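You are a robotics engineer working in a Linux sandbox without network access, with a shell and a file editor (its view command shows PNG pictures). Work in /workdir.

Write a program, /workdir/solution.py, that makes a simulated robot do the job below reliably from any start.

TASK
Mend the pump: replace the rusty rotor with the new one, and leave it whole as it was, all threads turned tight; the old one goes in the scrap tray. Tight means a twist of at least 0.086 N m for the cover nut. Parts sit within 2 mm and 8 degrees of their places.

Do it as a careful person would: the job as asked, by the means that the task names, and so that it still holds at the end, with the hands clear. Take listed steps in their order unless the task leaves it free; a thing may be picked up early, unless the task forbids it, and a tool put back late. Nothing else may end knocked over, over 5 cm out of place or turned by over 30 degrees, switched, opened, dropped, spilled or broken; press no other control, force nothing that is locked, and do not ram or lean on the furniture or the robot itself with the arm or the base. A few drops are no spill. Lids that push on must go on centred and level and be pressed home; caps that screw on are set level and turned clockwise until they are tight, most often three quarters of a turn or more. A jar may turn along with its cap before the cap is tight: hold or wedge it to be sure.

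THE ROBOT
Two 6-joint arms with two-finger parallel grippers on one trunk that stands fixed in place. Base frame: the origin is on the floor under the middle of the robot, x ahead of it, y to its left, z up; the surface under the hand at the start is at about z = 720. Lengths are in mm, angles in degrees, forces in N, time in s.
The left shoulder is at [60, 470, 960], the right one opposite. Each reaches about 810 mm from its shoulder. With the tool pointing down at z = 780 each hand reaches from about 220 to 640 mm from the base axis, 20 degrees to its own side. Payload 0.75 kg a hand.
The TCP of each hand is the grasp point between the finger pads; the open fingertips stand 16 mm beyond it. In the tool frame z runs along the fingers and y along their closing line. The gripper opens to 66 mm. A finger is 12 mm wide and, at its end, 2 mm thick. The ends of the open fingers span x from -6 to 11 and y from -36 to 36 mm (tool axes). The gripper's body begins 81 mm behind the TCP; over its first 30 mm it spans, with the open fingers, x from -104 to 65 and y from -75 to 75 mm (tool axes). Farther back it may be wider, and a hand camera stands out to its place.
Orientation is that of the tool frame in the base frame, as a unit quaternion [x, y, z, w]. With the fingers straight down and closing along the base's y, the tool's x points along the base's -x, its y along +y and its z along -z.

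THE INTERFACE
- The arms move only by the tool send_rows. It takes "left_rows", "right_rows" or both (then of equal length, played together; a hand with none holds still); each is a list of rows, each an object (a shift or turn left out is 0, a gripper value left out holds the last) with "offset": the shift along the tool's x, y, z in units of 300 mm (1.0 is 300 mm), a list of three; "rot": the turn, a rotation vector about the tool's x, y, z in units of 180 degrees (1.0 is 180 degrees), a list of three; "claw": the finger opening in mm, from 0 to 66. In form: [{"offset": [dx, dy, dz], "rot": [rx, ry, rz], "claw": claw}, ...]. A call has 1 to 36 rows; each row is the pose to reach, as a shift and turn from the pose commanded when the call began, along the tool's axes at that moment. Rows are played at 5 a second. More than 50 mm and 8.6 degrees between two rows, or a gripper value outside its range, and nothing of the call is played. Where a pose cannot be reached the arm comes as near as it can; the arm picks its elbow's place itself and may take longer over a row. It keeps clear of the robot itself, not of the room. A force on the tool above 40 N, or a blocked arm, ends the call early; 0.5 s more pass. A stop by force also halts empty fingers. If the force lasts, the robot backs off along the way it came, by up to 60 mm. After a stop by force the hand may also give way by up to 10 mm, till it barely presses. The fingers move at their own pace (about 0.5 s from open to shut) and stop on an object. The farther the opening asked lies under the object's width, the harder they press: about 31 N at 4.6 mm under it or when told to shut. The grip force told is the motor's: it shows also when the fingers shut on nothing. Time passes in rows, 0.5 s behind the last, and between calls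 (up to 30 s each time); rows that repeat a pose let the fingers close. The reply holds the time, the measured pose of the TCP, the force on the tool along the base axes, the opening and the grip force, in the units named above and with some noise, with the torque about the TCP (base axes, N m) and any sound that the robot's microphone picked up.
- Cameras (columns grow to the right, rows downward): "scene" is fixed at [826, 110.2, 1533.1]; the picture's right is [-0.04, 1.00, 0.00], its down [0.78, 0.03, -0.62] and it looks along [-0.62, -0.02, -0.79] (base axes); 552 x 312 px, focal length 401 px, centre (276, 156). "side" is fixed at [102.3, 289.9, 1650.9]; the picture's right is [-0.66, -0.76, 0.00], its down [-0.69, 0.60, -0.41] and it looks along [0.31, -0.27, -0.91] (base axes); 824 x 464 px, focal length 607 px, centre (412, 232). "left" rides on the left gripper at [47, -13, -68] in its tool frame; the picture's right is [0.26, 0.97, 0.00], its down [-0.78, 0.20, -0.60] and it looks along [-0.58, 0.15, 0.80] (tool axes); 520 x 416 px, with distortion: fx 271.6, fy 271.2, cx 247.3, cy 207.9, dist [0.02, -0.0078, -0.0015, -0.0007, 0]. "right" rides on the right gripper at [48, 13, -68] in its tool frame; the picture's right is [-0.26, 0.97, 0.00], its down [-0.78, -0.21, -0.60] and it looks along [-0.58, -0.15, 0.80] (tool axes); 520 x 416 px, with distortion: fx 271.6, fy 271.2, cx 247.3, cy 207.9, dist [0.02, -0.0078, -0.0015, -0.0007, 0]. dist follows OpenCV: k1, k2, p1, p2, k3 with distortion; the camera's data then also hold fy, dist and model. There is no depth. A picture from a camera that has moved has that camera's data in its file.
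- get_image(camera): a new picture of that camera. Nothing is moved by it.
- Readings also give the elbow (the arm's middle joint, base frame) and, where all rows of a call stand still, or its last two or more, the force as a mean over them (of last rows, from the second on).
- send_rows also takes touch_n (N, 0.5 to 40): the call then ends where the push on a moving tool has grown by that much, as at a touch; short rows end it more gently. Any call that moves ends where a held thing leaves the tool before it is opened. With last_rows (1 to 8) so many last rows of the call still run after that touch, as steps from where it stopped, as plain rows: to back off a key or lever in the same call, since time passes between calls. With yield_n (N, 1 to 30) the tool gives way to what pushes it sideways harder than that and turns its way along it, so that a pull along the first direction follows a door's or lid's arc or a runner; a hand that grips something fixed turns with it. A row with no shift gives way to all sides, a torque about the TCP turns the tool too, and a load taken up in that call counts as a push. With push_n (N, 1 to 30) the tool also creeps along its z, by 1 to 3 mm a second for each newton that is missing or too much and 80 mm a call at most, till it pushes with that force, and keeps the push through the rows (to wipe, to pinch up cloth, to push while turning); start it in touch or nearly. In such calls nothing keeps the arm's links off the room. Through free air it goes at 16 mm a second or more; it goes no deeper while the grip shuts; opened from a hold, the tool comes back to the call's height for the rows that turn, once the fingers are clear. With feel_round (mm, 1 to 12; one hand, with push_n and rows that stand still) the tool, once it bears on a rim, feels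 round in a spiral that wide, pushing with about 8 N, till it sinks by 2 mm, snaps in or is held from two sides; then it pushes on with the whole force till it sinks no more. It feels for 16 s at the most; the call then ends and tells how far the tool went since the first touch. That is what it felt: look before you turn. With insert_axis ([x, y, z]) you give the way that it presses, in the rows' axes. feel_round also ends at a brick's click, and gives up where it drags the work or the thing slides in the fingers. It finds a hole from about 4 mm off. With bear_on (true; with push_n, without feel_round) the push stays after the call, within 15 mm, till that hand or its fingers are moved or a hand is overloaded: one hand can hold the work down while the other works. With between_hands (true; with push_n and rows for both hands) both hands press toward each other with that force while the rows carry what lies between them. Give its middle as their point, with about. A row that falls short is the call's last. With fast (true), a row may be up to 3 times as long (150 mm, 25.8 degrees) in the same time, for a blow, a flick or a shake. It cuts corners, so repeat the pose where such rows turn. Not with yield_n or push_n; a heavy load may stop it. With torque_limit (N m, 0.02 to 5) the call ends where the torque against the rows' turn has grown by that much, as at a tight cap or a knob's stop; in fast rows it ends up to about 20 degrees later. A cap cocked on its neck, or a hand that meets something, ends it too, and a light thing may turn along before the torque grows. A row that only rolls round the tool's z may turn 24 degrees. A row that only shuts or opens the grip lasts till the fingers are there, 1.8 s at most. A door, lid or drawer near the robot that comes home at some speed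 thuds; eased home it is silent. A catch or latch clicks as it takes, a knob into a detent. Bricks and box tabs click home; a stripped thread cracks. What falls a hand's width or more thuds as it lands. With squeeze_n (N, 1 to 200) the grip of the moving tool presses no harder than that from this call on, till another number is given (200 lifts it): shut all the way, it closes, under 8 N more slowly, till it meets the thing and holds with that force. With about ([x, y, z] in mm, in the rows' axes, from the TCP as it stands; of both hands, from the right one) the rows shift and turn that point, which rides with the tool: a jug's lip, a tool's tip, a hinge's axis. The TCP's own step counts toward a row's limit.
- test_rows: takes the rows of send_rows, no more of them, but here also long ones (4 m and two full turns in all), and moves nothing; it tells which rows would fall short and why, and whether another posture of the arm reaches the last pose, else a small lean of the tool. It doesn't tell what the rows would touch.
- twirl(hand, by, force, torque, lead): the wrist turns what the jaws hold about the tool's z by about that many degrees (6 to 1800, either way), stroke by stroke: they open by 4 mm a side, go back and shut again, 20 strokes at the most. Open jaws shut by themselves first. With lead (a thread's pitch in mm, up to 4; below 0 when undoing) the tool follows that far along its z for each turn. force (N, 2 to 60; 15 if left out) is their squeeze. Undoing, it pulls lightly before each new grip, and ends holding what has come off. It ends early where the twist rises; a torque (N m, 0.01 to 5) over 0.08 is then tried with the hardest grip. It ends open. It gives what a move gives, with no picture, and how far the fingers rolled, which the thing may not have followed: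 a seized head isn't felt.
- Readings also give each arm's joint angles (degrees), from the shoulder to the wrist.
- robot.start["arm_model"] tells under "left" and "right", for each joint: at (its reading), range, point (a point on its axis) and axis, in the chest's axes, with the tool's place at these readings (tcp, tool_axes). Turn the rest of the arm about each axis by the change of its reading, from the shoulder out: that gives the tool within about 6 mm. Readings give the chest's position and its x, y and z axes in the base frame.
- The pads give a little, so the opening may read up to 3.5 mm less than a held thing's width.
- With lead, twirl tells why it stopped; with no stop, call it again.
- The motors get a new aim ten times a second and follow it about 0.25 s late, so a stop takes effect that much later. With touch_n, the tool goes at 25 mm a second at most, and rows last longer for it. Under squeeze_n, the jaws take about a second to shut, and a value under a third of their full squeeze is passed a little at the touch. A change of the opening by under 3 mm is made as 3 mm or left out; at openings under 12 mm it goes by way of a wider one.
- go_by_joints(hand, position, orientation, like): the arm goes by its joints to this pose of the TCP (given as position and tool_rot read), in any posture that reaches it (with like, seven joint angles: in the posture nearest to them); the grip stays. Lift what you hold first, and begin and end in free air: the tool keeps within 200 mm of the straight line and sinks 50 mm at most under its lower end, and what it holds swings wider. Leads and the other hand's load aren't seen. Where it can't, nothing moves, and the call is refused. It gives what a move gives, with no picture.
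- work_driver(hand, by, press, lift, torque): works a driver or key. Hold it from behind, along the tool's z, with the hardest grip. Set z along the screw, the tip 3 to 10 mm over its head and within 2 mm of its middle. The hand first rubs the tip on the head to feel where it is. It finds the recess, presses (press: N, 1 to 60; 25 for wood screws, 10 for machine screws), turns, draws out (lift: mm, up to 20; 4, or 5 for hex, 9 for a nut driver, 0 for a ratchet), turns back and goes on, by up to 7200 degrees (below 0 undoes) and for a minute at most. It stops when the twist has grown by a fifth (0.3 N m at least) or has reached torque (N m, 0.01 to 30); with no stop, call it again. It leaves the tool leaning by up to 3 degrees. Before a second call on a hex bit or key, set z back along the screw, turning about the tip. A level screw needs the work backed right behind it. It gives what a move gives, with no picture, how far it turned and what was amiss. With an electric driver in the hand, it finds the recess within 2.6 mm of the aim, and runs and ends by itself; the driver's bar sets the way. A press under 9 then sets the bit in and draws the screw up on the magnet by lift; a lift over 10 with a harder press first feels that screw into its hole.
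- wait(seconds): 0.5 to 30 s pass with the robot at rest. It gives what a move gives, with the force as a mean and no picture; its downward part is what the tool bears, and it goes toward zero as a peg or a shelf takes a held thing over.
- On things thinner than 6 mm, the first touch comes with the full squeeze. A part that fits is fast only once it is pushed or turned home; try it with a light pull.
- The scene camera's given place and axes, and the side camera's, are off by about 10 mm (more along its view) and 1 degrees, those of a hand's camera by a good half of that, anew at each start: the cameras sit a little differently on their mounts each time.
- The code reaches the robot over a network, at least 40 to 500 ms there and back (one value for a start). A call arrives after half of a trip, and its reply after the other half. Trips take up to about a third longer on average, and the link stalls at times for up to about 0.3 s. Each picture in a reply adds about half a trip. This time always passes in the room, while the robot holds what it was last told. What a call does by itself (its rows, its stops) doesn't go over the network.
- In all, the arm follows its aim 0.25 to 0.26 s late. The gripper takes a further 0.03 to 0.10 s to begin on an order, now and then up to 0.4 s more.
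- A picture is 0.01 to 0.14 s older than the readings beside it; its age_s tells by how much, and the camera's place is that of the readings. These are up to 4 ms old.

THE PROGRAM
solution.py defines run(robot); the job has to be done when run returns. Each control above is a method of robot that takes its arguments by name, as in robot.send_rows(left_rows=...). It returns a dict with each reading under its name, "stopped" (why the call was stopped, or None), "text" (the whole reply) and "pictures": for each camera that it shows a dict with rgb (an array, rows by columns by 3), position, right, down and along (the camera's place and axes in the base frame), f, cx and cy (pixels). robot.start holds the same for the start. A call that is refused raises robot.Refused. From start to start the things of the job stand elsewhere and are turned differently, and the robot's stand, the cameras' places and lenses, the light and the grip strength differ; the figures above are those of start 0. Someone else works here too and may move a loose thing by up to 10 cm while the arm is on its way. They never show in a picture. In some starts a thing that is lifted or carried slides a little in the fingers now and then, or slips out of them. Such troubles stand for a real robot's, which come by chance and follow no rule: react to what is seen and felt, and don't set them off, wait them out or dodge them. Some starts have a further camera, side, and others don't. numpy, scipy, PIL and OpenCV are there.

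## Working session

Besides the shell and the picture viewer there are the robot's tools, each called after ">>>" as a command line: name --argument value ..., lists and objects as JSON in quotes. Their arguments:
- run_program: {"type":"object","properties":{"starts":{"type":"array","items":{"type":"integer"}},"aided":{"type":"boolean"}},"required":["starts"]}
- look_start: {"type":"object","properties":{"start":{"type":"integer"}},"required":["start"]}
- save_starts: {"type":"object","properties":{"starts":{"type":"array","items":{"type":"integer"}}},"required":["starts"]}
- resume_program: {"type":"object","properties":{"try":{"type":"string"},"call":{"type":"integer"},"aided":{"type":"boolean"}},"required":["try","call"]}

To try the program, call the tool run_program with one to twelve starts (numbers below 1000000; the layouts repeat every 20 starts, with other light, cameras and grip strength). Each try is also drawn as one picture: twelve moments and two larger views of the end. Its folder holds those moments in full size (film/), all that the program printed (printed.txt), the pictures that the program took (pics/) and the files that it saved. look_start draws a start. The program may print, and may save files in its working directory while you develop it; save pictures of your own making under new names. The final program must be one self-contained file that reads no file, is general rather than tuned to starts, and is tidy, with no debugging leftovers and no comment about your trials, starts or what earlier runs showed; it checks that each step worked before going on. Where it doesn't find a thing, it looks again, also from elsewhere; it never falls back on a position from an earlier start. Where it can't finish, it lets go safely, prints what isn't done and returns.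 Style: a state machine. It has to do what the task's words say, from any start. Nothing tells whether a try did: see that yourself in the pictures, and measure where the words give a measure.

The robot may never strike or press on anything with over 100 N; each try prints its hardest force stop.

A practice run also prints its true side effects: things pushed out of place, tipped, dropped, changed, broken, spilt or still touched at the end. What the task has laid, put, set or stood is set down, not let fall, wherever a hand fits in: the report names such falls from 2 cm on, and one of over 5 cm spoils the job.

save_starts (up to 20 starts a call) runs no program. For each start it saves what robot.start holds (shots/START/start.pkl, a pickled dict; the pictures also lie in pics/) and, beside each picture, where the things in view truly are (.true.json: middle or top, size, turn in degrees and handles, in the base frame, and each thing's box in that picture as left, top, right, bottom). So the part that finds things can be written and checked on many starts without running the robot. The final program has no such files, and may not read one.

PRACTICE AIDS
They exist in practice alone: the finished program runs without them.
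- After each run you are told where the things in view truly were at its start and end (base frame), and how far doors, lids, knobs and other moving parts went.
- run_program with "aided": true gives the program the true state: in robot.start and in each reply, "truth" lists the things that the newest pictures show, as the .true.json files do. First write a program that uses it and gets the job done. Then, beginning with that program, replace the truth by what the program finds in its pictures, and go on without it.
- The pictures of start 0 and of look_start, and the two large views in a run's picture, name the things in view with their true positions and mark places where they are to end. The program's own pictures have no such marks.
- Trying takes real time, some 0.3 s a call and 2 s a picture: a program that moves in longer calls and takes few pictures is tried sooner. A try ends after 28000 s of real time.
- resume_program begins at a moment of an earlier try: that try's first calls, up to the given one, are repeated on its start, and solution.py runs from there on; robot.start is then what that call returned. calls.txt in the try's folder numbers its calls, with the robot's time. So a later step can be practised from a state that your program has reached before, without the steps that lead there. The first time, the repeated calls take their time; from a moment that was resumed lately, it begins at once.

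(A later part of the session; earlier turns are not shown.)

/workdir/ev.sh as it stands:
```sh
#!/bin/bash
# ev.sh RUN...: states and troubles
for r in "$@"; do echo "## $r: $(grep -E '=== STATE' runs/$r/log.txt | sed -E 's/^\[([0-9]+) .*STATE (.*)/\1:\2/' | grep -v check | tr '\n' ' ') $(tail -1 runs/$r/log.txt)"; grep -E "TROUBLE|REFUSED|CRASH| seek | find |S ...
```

```bash
cd /workdir && ls && wc -l src/*.py && ./ev.sh runs/022_start39
```

```text
aid.py
bak
build.py
data.py
dev.py
ed.py
ev.sh
exp1.py
exp2.py
exp3.py
exp4.py
kin.py
lg.sh
mont.py
off.py
pics
runs
sc.py
shots
show.py
sol.py
solution.py
src
start0
t1.py
t2.py
t20.py
t21.py
t22.py
t23.py
t24.py
t25.py
t26.py
t27.py
t28.py
t29.py
t3.py
t30.py
t31.py
t32.py
t33.py
t34.py
t35.py
t4.py
t5.py
t6.py
t7.py
t8.py
tt.py
util.py
v
vis.py
  126 src/a_geom.py
  382 src/b_vision.py
  306 src/c_arm.py
  193 src/d_plan.py
  576 src/e_job.py
 1583 total
## runs/022_start39:  grep: runs/runs/022_start39/log.txt: No such file or directory
tail: cannot open 'runs/runs/022_start39/log.txt' for reading: No such file or directory
grep: runs/runs/022_start39/log.txt: No such file or directory
```

```bash
cd /workdir && cat src/e_job.py
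```

```text
# ---------------------------------------------------------------- the skills

NEAR = (6, 4, 2, 2)
FAR = (12, 8, 5, 3, 2, 2)
IN_PLACE = [0.3, 0.3, 0.1, 0.1, 0.1, 0.5]
STANDING = [4, 4, 0.1, 0.1, 0.1, 8]
ASKEW = [4, 4, 4, 8, 8, 8]
TIGHT_TWIST = 0.16


class Mechanic:
    """Knows where the things are, and how to look for them, carry them and turn them."""

    def __init__(self, robot):
        self.robot = robot
        self.nuts, self.cover, self.old, self.new = make_parts()
        self.parts = [self.cover, self.old, self.new, *self.nuts]
        self.tray = Thing("scrap tray", TRAY, 180, bulk=TRAY_BULK)
        self.things = [self.tray, *self.parts]
        self.arms = [Arm(robot, name) for name in ("right", "left")]
        self.working = list(self.arms)
        self.table = TableMap()

    # What is where

    def scenery(self, without=None):
        """All known solids; the pump's housing and seated cover keep their edges as landmarks."""
        for arm in self.arms:
            if arm.held:
                arm.held.pose = arm.tool @ arm.grip
        landmark = COVER[0] if self.cover.seated else None
        return HOUSING + [solid.at(thing.pose, solid is not landmark) for thing in self.things
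                          if thing is not without and not thing.lost for solid in thing.bulk]

    def room(self, without=None, more=()):
        arm = self.arms[0]
        body = ROBOT_BODY.at(pose(arm.calibration[6:9] * [1, 1, 0]) @ arm.base)
        return Room(self.table.bare, [*self.scenery(without), body, *more])

    def look(self, arm, search=0):
        """Take a picture with a hand, and set the arm right by the pump if it shows."""
        view = arm.look()
        view.shows_pump = arm.sight_pump(view, self.scenery(), search)
        return view

    def look_round(self, arm, place):
        """Four views from above a place, with the wrist rolled on in between."""
        goal = arm.within_reach(arm.upright(place))
        way = 1 if arm.roll_left(1) > arm.roll_left(-1) else -1
        self.travel(arm, turned(goal, way * (307 - arm.roll_left(way, goal))), None if arm.held else 66)
        views = []
        while len(views) < 4:
            if views and not arm.roll(90 * way):
                raise Trouble(f"the {arm.name} hand was stopped")
            views.append(self.look(arm))
            if arm.held:
                views[-1].maps["free"] *= views[-1].beside([apply(arm.tool @ arm.grip, arm.held.corners)], 8)
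        return views

    def best_fit(self, thing, views, guesses, doubt, reaches=NEAR, axes=np.eye(3)):
        others = self.scenery(thing)
        fits = (fit_pose(views, thing.solids + [solid.at(inverse(guess), True) for solid in others],
                         guess, doubt, reaches, axes) for guess in guesses)
        return max(fits, key=lambda fit: fit.score)

    def sight(self, thing, views, doubt, reaches=NEAR, axes=np.eye(3), guesses=None):
        """Fit a thing's pose anew; tells whether it is about where it was thought to be."""
        fit = self.best_fit(thing, views, guesses or [thing.pose], doubt, reaches, axes)
        if fit.score > 0.4:
            thing.pose = fit.pose
        return fit.score > 0.4

    def sight_loose(self, part, view, reaches=NEAR):
        """Sight a part that rests on something, and may be turned otherwise than it seemed."""
        return self.sight(part, [view], STANDING, reaches, guesses=[turned(part.pose, yaw) for yaw in (0, -15, 15, 30)])

    def is_gone(self, thing, views):
        """Whether the views show a thing's place without the thing."""
        fit = self.best_fit(thing, views, [thing.pose], [2, 2, 1.5, 1, 1, 5])
        return fit.visible > 40 and fit.hits < 0.33 * fit.visible

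    def find(self, thing, views, within=np.inf):
        """Search views for a thing, on the table, on other things and on its seat; tells whether it shows."""
        others = [part for part in self.parts if part not in (thing, self.cover) and not part.lost]
        for view in views:
            view.maps["free"] *= view.beside([apply(part.pose, part.corners) for part in others], 2)
        places = TABLE + tops_of(self.scenery(thing))[..., None] * UP
        places = places[(depth_within(~self.table.bare) < 25 + np.abs(thing.corners[:, :2]).max())
                        & (np.linalg.norm(TABLE[..., :2] - thing.middle()[:2], axis=2) < within)]
        best, best_score = None, 0.5
        for rests in map(thing.turned_rests, (thing.rests[:1], thing.rests[1:])):
            guesses = likely_poses(views, thing.solids, rests, places, 8)
            if thing.seat is not None:
                guesses += likely_poses(views, thing.solids, rests, thing.seat[:3, 3] + grid([0], [0], range(24)), 3)
            for guess in guesses:
                fit = self.best_fit(thing, views, [guess], STANDING, FAR[1:])
                askew = self.best_fit(thing, views, [fit.pose], ASKEW, FAR[1:])
                change = difference(askew.pose, fit.pose)
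                if change[2] > -5 and max(fit.score, askew.score - 0.05) > best_score:
                    propped = askew.score > fit.score + 0.1 and (change[2] > 3 or norm(change[3:5]) > 5)
                    best, best_score = (askew if propped else fit).pose, max(fit.score, askew.score - 0.05)
            if best_score > 0.68:
                break
        if best is not None:
            reversed_ = thing is self.cover and best[:3, 0] @ thing.pose[:3, 0] < 0
            thing.pose = turned(best, 180 * reversed_)
        return best is not None

    def seek(self, thing, views):
        """Look for a lost thing: in these views, then where it last was, then all over the table."""
        def look_at(place, height):
            arm = min(self.arms, key=lambda arm: 1000 * (not arm.held) + 60 * (arm not in self.working) + arm.sign * place[1])
            return self.look_round(arm, np.r_[place - 50 * unit(place), height])

        stations = [(thing.middle()[:2], 160), ((-40, -200), 190), ((-40, 200), 190), ((-100, 0), 200), ((90, 0), 200)]
        for station in stations + [None]:
            if self.find(thing, views):
                close = look_at(thing.middle()[:2], 165)
                if self.find(thing, close, 25):
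                    thing.lost = False
                    return close
            if station:
                views = look_at(np.array(station[0], float), station[1]) + views[:8]
        return []

    def note_seated(self, part):
        """Tell from its pose whether a part sits in its place; a nut does once it is on its stud."""
        error = difference(part.pose, part.seat)
        depth = 10 if part in self.nuts else 1.8
        part.seated = norm(error[:2]) < 2 and error[2] < depth and tilt_of(part.pose) < 6

    def in_tray(self, part):
        return bool(np.all(np.abs(apply(inverse(self.tray.pose), part.middle())) < [64, 54, 45]))

    def sight_held(self, arm):
        """See how the held part sits in the fingers by now."""
        part = arm.held
        view = self.look(arm)
        part.pose = arm.tool @ arm.grip
        if self.sight(part, [view], [0.7, 0.3, 2.5, 0.5, 4, 1.5], FAR, arm.tool[:3, :3]):
            arm.grip = inverse(arm.tool) @ part.pose
        return view

    # Moving about

    def park(self, arm):
        self.travel(arm, arm.upright(apply(arm.base, [300, -arm.sign * 400, 1010])), 66, alone=False)
        self.working.remove(arm)

    def travel(self, arm, goal, opening=None, alone=True):
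        """Go to a pose in free air over whatever is in the way, with the other arm parked."""
        for other in [other for other in self.working if alone and other is not arm]:
            self.park(other)
        self.working += [arm] * (arm not in self.working)
        start = arm.tool
        marks = [goal]
        if self.table.bare is not None:
            room, points = self.room(arm.held), hand_points(round(max(arm.opening, opening or 0)))
            if arm.held:
                points = np.r_[points, apply(arm.grip, arm.held.corners[::3])]
            change = difference(goal, start)
            if abs(arm.joints_for(goal)[5] - arm.joints[5]) > 20:
                points = np.vstack([points @ turn_z(angle) for angle in range(0, 360, 20)])
            way = [nudged(start, change * share) for share in np.linspace(0, 1, int(norm(change[:3]) / 8) + 2)]
            lacking = np.array([12 - room.clearance(apply(mark, points), 1) for mark in way])
            if lacking.max() > 4:
                level = max(mark[2, 3] + lack for mark, lack in zip(way, lacking) if lack > 0)
                marks = [arm.within_reach(raised(end, level - end[2, 3])) for end in (start, goal)
                         if level > end[2, 3] + 2] + marks
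        for mark in marks:
            if norm(difference(mark, arm.tool)[:2]) > 20:
                arm.anchor()
            arm.move(mark, 12 if arm.held else 20, opening if mark is goal else None)

    # Picking and placing

    def spots_for(self, part, more=()):
        """Where a part that is out of the pump may be set down on the table."""
        return self.room(part, more).free_spots(part, part.rests[:1], near=part.seat[:2, 3])

    def tray_spots(self):
        room = self.room(self.old)
        floor = room.heights[cells(self.tray.pose[:3, 3])]
        return room.free_spots(self.old, self.old.rests, floor, self.tray.pose[:2, 3])

    def arrange(self, part, goals, into_seat=False):
        """Choose the arm, grasp and goal for a part; if need be it is first stood elsewhere on the table."""
        if part.lost:
            raise Trouble(f"the {part.name} is nowhere to be seen")
        for _ in range(4):
            arm, grasp, goal, direct = self.room(part).route(self.arms, part, goals, into_seat)
            if direct:
                return arm, grasp, goal
            self.take(arm, part, grasp)
            self.set_down(arm, goal)
        raise Trouble(f"the {part.name} can't be brought to its place")

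    def reach_for(self, arm, part, grasp):
        """Bring the open fingers down round a part, looking at it on the way."""
        above = part.overhang(part.pose @ grasp) + 8
        self.travel(arm, raised(part.pose @ grasp, above + 20), part.width + 14)
        for height, reaches in ((above, FAR), (0, NEAR)):
            view = self.look(arm)
            if part.seated:
                self.sight(part, [view], IN_PLACE)
            elif not self.sight_loose(part, view, reaches) and self.is_gone(part, [view]):
                part.lost = True
                raise Trouble(f"the {part.name} is no longer where it was")
            arm.move(raised(part.pose @ grasp, height), 3)
        self.sight(part, [self.look(arm)], IN_PLACE if part.seated else STANDING)

    def grip(self, arm, part, grasp):
        """Shut the fingers on a part; they draw it into their middle."""
        for _ in range(4):
            arm.settle(part.pose @ grasp, 0.8, 1.4)
            arm.jaws(part.width - 12)
            if abs(arm.opening - part.width) < 1.3:
                grip = inverse(arm.tool) @ part.pose
                arm.held, arm.grip = part, pose([0, -apply(grip, part.grip_height * UP)[1], 0]) @ grip
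                return
            arm.jaws(part.width + 12)
            if part in self.nuts and part.seated:
                self.sight_nut(arm, part, 30)
            elif not (part.seated or self.sight_loose(part, self.look(arm))):
                break
        raise Trouble(f"the fingers missed the {part.name}")

    def take(self, arm, part, grasp):
        """Pick a part up, drawing it straight off if it is on the pump."""
        self.reach_for(arm, part, grasp)
        self.grip(arm, part, grasp)
        if not part.on_pump():
            arm.move(raised(arm.tool, 20), 3)
        elif not arm.lift(42 if part is self.cover else 27, 28):
            raise Trouble(f"the {part.name} is stuck")
        part.seated = False
        self.sight_held(arm)

    def let_go(self, arm):
        """Open the fingers and rise clear of the part."""
        arm.relax()
        part = arm.release()
        arm.jaws(part.width + 14)
        arm.move(raised(arm.tool, part.overhang(arm.tool) + 15), 4)

    def set_down(self, arm, goal):
        """Stand the held part on the table or in the tray."""
        part = arm.held
        self.travel(arm, raised(goal, 34) @ inverse(arm.grip))
        view = self.sight_held(arm)
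        if part is self.old and norm(goal[:2, 3] - self.tray.pose[:2, 3]) < 60:
            if self.is_gone(self.tray, [view]):
                raise Trouble("the scrap tray is no longer where it was")
        arm.move(raised(goal, 10) @ inverse(arm.grip), 4)
        self.sight_held(arm)
        tool = goal @ inverse(arm.grip)
        arm.move(raised(tool, 3), 2)
        arm.lower(raised(tool, -10), across=3)
        self.sight_held(arm)
        if not -8 < part.pose[2, 3] - goal[2, 3] < 5:
            raise Trouble(f"the {part.name} doesn't come to stand at the right height")
        self.let_go(arm)
        part.pose = nudged(goal, difference(part.pose, goal) * [1, 1, 0, 0, 0, 1])
        if not self.sight_loose(part, self.look(arm)):
            part.lost = True
            raise Trouble(f"the {part.name} didn't stay as it was set down")

    def put_aside(self, arm, spots):
        """Set the held part down on the easiest of some spots."""
        costs = [np.inf]
        if spots:
            tools = np.array([spot for spot, _ in spots]) @ inverse(arm.grip)
            costs = self.room(arm.held).strain(arm, tools, arm.held.width + 14) + [cost for _, cost in spots]
        if not np.isfinite(costs).any():
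            raise Trouble(f"there is no room for the {arm.held.name}")
        self.set_down(arm, spots[np.argmin(costs)][0])

    def insert(self, arm, goal, entry, play, twist):
        """Lower the held part to a pose in the pump; it first meets it entry mm higher up."""
        part = arm.held
        self.travel(arm, raised(goal, entry + 18) @ inverse(arm.grip))
        self.sight_held(arm)
        arm.move(raised(goal, entry + 6) @ inverse(arm.grip), 2)
        self.sight_held(arm)
        arm.settle(raised(goal, entry + 2.5) @ inverse(arm.grip), 0.5, 2)
        for radius in (0, 1.0, 1.6, 2.2, 1.6, 2.8):
            if radius:
                arm.wiggle(radius, twist * radius)
            arm.lower(raised(goal, -4) @ inverse(arm.grip))
            self.sight_held(arm)
            if part.pose[2, 3] < goal[2, 3] + play:
                part.seated = True
                return
        raise Trouble(f"the {part.name} doesn't go into its place")

    def leave_seated(self, arm, goal):
        """Let go of an inserted part, and see that it sits right."""
        part = arm.held
        self.let_go(arm)
        part.pose, part.seated = goal, False
        part.lost = not self.sight(part, [self.look(arm)], [0.4, 0.4, 1.0, 0.2, 0.2, 1.0])
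        self.note_seated(part)
        if part.lost or not part.seated:
            part.seated = False
            raise Trouble(f"the {part.name} doesn't sit right")

    # Nuts

    def sight_nut(self, arm, nut, doubt):
        """See how high a nut sits on its stud and how it is turned, which is known within doubt."""
        nut.pose = pose([*nut.seat[:2, 3], np.clip(nut.pose[2, 3], COVER_TOP, 71)], turn_z(yaw_of(nut.pose)))
        guesses = [turned(raised(nut.pose, height), yaw) for height in (0, -2.5, 2.5)
                   for yaw in range(-30, 30, 10) if abs(yaw) <= doubt]
        return self.sight(nut, [self.look(arm)], [0.2, 0.2, 1.0, 0.1, 0.1, min(doubt, 5)], (4, 3, 2, 2), guesses=guesses)

    def wound_up(self, arm, nut, way):
        """The grasp of a nut from which the wrist can turn it farthest: way 1 undoes, -1 tightens."""
        grasps = nut.grasps[nut.straight & arm.reaches(nut.pose @ nut.grasps, 2)]
        if not len(grasps):
            raise Trouble("a nut is out of reach")
        return max(grasps, key=lambda grasp: arm.roll_left(way, nut.pose @ grasp))

    def grip_nut(self, nut, way):
        """Take a nut that is on its stud by its flats; gives the arm."""
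        arm = self.room(nut).route(self.arms, nut, [(nut.pose, 0)], True)[0]
        self.travel(arm, raised(nut.pose @ self.wound_up(arm, nut, way), 28), nut.width + 20)
        if not self.sight_nut(arm, nut, 30):
            nut.lost, nut.seated = True, False
            raise Trouble("a nut isn't on its stud")
        for height, pace in ((14, 4), (0, 2)):
            grasp = self.wound_up(arm, nut, way)
            arm.move(raised(nut.pose @ grasp, height), pace, nut.width + 12)
            self.sight_nut(arm, nut, 3)
        self.grip(arm, nut, grasp)
        return arm

    def regrip(self, arm, nut, way):
        """Let go of a nut, wind the wrist back, and take it by its flats again."""
        arm.release()
        arm.relax()
        arm.jaws(nut.width + 12)
        grasp = self.wound_up(arm, nut, way)
        arm.roll(way * (arm.roll_left(way) - arm.roll_left(way, nut.pose @ grasp)))
        self.sight_nut(arm, nut, 1.5)
        self.grip(arm, nut, grasp)

    def unscrew(self, arm, nut):
        """Turn the held nut up its stud until a light pull lifts it off."""
        for stroke in range(14):
            arm.relax(-0.6)
            arm.roll(min(arm.roll_left(1), 300))
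            if (stroke >= 7 or nut.pose[2, 3] > COVER_TOP + 7.3) and arm.lift(8, 8):
                nut.seated = False
                self.sight_held(arm)
                return
            self.regrip(arm, nut, 1)
        raise Trouble("a nut doesn't come off")

    def screw_down(self, arm, nut):
        """Run the held nut down its stud until the twist reads tight."""
        idle = [0.0]
        for _ in range(14):
            arm.relax(1.1 if (arm.tool @ arm.grip)[2, 3] > COVER_TOP + 5 else 0.3)
            while arm.roll_left(-1) > 30:
                pace = 5 if (arm.tool @ arm.grip)[2, 3] < COVER_TOP + 2.5 else 15
                if arm.roll(-min(arm.roll_left(-1) - 25, 34 * pace), pace, torque_limit=0.08):
                    idle.append(arm.twist)
                elif self.tighten(arm, TIGHT_TWIST + max(np.median(idle) - 0.03, 0)):
                    return
            self.regrip(arm, nut, -1)
        raise Trouble("a nut doesn't get tight")

    def tighten(self, arm, twist):
        """Turn on in small steps; tells whether the twist got this high."""
        twists = [0.0]
        arm.relax()
        for _ in range(7):
            arm.roll(-3, 3)
            twists.append(arm.twist)
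            if np.mean(twists[-2:]) > twist:
                return True
        return False


# ---------------------------------------------------------------- the state machine

SETBACKS_PER_STATE = 6


class Job(Mechanic):
    """Each state does its work and names the next one; a trouble leads to the state recover."""

    def __init__(self, robot):
        super().__init__(robot)
        self.state = "survey"
        self.setbacks = Counter()
        self.trouble = None

    def run(self):
        while self.state:
            self.step()

    def step(self):
        try:
            self.state = getattr(self, self.state)()
        except (Trouble, self.robot.Refused) as trouble:
            self.trouble = str(trouble)
            self.setbacks[self.state] += 1
            self.state = "recover" if self.setbacks[self.state] <= SETBACKS_PER_STATE else "finish"

    def work_left(self):
        """The states that still have work to do, in their order."""
        opening = not self.new.seated
        needs = {"take_nut_off": opening and any(nut.seated for nut in self.nuts),
                 "take_cover_off": opening and self.cover.seated,
                 "scrap_old_rotor": self.old.seated or not self.in_tray(self.old),
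                 "fit_new_rotor": opening,
                 "put_cover_on": opening or not self.cover.seated,
                 "put_nut_on": not all(nut.tight for nut in self.nuts)}
        return [state for state, needed in needs.items() if needed]

    def survey(self):
        """Find the pump, set both arms right by it, and look over the table."""
        self.table = TableMap()
        views = [View(picture) for picture in self.robot.start["pictures"].values()]
        if self.setbacks:
            for arm in self.arms:
                arm.set_bench(pose())
            arm = self.arms[self.setbacks["survey"] % 2]
            views = self.look_round(arm, [330, -30 * arm.sign * self.setbacks["survey"], 1030])
            self.park(arm)
            views += [View(self.robot.get_image(camera=name)["pictures"][name])
                      for name in ("scene", "side") if name in self.robot.start["pictures"]]
        bench, views = find_pump(views, 720), []
        for arm in self.arms:
            arm.set_bench(bench)
        for arm in self.arms:
            self.travel(arm, arm.within_reach(arm.upright([-15, -55 * arm.sign, 165])))
            if not arm.sight_fingers():
                raise Trouble(f"the {arm.name} camera doesn't show the fingers")
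            if not self.look(arm, 60).shows_pump:
                raise Trouble("the pump isn't where it seemed to be")
            for x, y, z, yaw in ((-10, 50, 150, 80), (-15, 50, 135, 0)):
                arm.move(arm.within_reach(arm.upright([x, -y * arm.sign, z], yaw * arm.sign)))
                views.append(self.look(arm, 15))
            views += self.look_round(arm, [-30, -150 * arm.sign, 200])
        self.table.update(views, self.scenery())
        for thing in (self.tray, self.new):
            thing.lost = not self.find(thing, views)
        self.table.update(views, self.scenery())
        return "check"

    def check(self):
        """See that the loose things are where they were, find those that aren't, and choose the next step."""
        arm = self.working[-1]
        views = self.look_round(arm, [0, 0, 170])
        for thing in self.things:
            if not (thing.lost or thing.seated or thing is arm.held):
                thing.lost = self.is_gone(thing, views)
        for thing in self.things:
            if thing.lost:
                views += self.seek(thing, views)
                if thing in self.parts and not thing.lost:
                    self.note_seated(thing)
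        self.table.update(views, self.scenery())
        if arm.held or self.strays():
            return "clear_away"
        return (self.work_left() + ["finish"])[0]

    def strays(self):
        return [part for part in self.parts if not (part.lost or part.seated) and part.on_pump()]

    def take_nut_off(self):
        nut = next(nut for nut in self.nuts if nut.seated)
        kept = self.room(self.cover).route(self.arms, self.cover, self.spots_for(self.cover), False)[2]
        arm = self.grip_nut(nut, 1)
        self.unscrew(arm, nut)
        self.put_aside(arm, self.spots_for(nut, [COVER[0].at(kept)]))
        return "check"

    def take_cover_off(self):
        arm, grasp, goal = self.arrange(self.cover, self.spots_for(self.cover))
        self.take(arm, self.cover, grasp)
        self.set_down(arm, goal)
        return "check"

    def scrap_old_rotor(self):
        if self.tray.lost:
            raise Trouble("the scrap tray is nowhere to be seen")
        arm, grasp, goal = self.arrange(self.old, self.tray_spots())
        self.take(arm, self.old, grasp)
        self.set_down(arm, goal)
        return "check"

    def fit_new_rotor(self):
        arm, grasp, goal = self.arrange(self.new, [(turned(self.new.seat, yaw), 0) for yaw in range(0, 360, 90)], True)
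        self.travel(arm, raised(goal @ grasp, 40), 66)
        view = self.look(arm)
        ring = max((fit_pose([view], RING, pose([0, ECCENTRICITY, BODY_TOP], turn_z(yaw)), [0.4, 0.4, 0.3, 0.3, 0.3, 6])
                    for yaw in range(-36, 36, 9)), key=lambda fit: fit.score)
        goal = turned(goal, 1.25 * wrap(yaw_of(ring.pose), 72))
        self.take(arm, self.new, grasp)
        self.insert(arm, goal, 14, 2.5, 2.5)
        self.leave_seated(arm, goal)
        return "check"

    def put_cover_on(self):
        arm, grasp, goal = self.arrange(self.cover, [(self.cover.seat, 0)], True)
        self.travel(arm, raised(goal @ grasp, 45), 66)
        self.look(arm)
        self.take(arm, self.cover, grasp)
        self.insert(arm, goal, 38, 2.5, 1.0)
        self.leave_seated(arm, goal)
        return "check"

    def put_nut_on(self):
        nut = next(nut for nut in self.nuts if not nut.tight)
        if nut.seated:
            arm = self.grip_nut(nut, -1)
        else:
            starts = [turned(raised(nut.seat, 7.5), yaw) for yaw in range(0, 360, 10)]
            arm, grasp, _ = self.arrange(nut, [(start, 0) for start in starts[::6]], True)
            self.take(arm, nut, grasp)
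            goal = max(starts, key=lambda start: arm.reaches(start @ grasp, 6) * arm.roll_left(-1, start @ grasp))
            self.insert(arm, goal, 4.5, 2.2, 0)
        self.screw_down(arm, nut)
        self.let_go(arm)
        if not self.sight_nut(arm, nut, 30):
            raise Trouble("a nut isn't on its stud")
        if nut.pose[2, 3] > COVER_TOP + 1.8:
            self.unscrew(self.grip_nut(nut, 1), nut)
            raise Trouble("a nut jams on its stud")
        nut.tight = True
        return "check"

    def clear_away(self):
        """Set down a part that is left in the hand, or has fallen onto the pump."""
        arm = self.working[-1]
        part = arm.held or self.strays()[0]
        spots = [(spot, cost + 3 + tilt_of(spot) / 10) for spot, cost in self.room(part).free_spots(part, part.rests)]
        if part is self.old and not self.tray.lost:
            spots += self.tray_spots()
        if not arm.held:
            arm, grasp, _ = self.arrange(part, spots)
            self.take(arm, part, grasp)
        self.put_aside(arm, spots)
        return "check"

    def recover(self):
        """Get the hand free of the work, with the part that it holds unless that is fast."""
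        if self.table.bare is None:
            return "survey"
        for arm in self.working:
            if arm.held and (arm.held.seated or not arm.lift(45, 28)):
                self.let_go(arm)
            if not arm.held:
                arm.jaws(max(arm.opening, 26))
                arm.move(arm.within_reach(raised(arm.tool, max(130 - arm.tool[2, 3], 5))), 8)
        return "check"

    def finish(self):
        """Leave the hands empty and clear, and tell what isn't done."""
        for arm in list(self.working):
            with suppress(Trouble, self.robot.Refused):
                if arm.held:
                    arm.lower(raised(arm.tool, -arm.tool[2, 3]), 6, 3)
                    self.let_go(arm)
            with suppress(Trouble, self.robot.Refused):
                self.park(arm)
        if self.work_left():
            print(f"Stopped, as {self.trouble}. Not done:", ", ".join(self.work_left()).replace("_", " "))
        return None


def run(robot):
    Job(robot).run()
```

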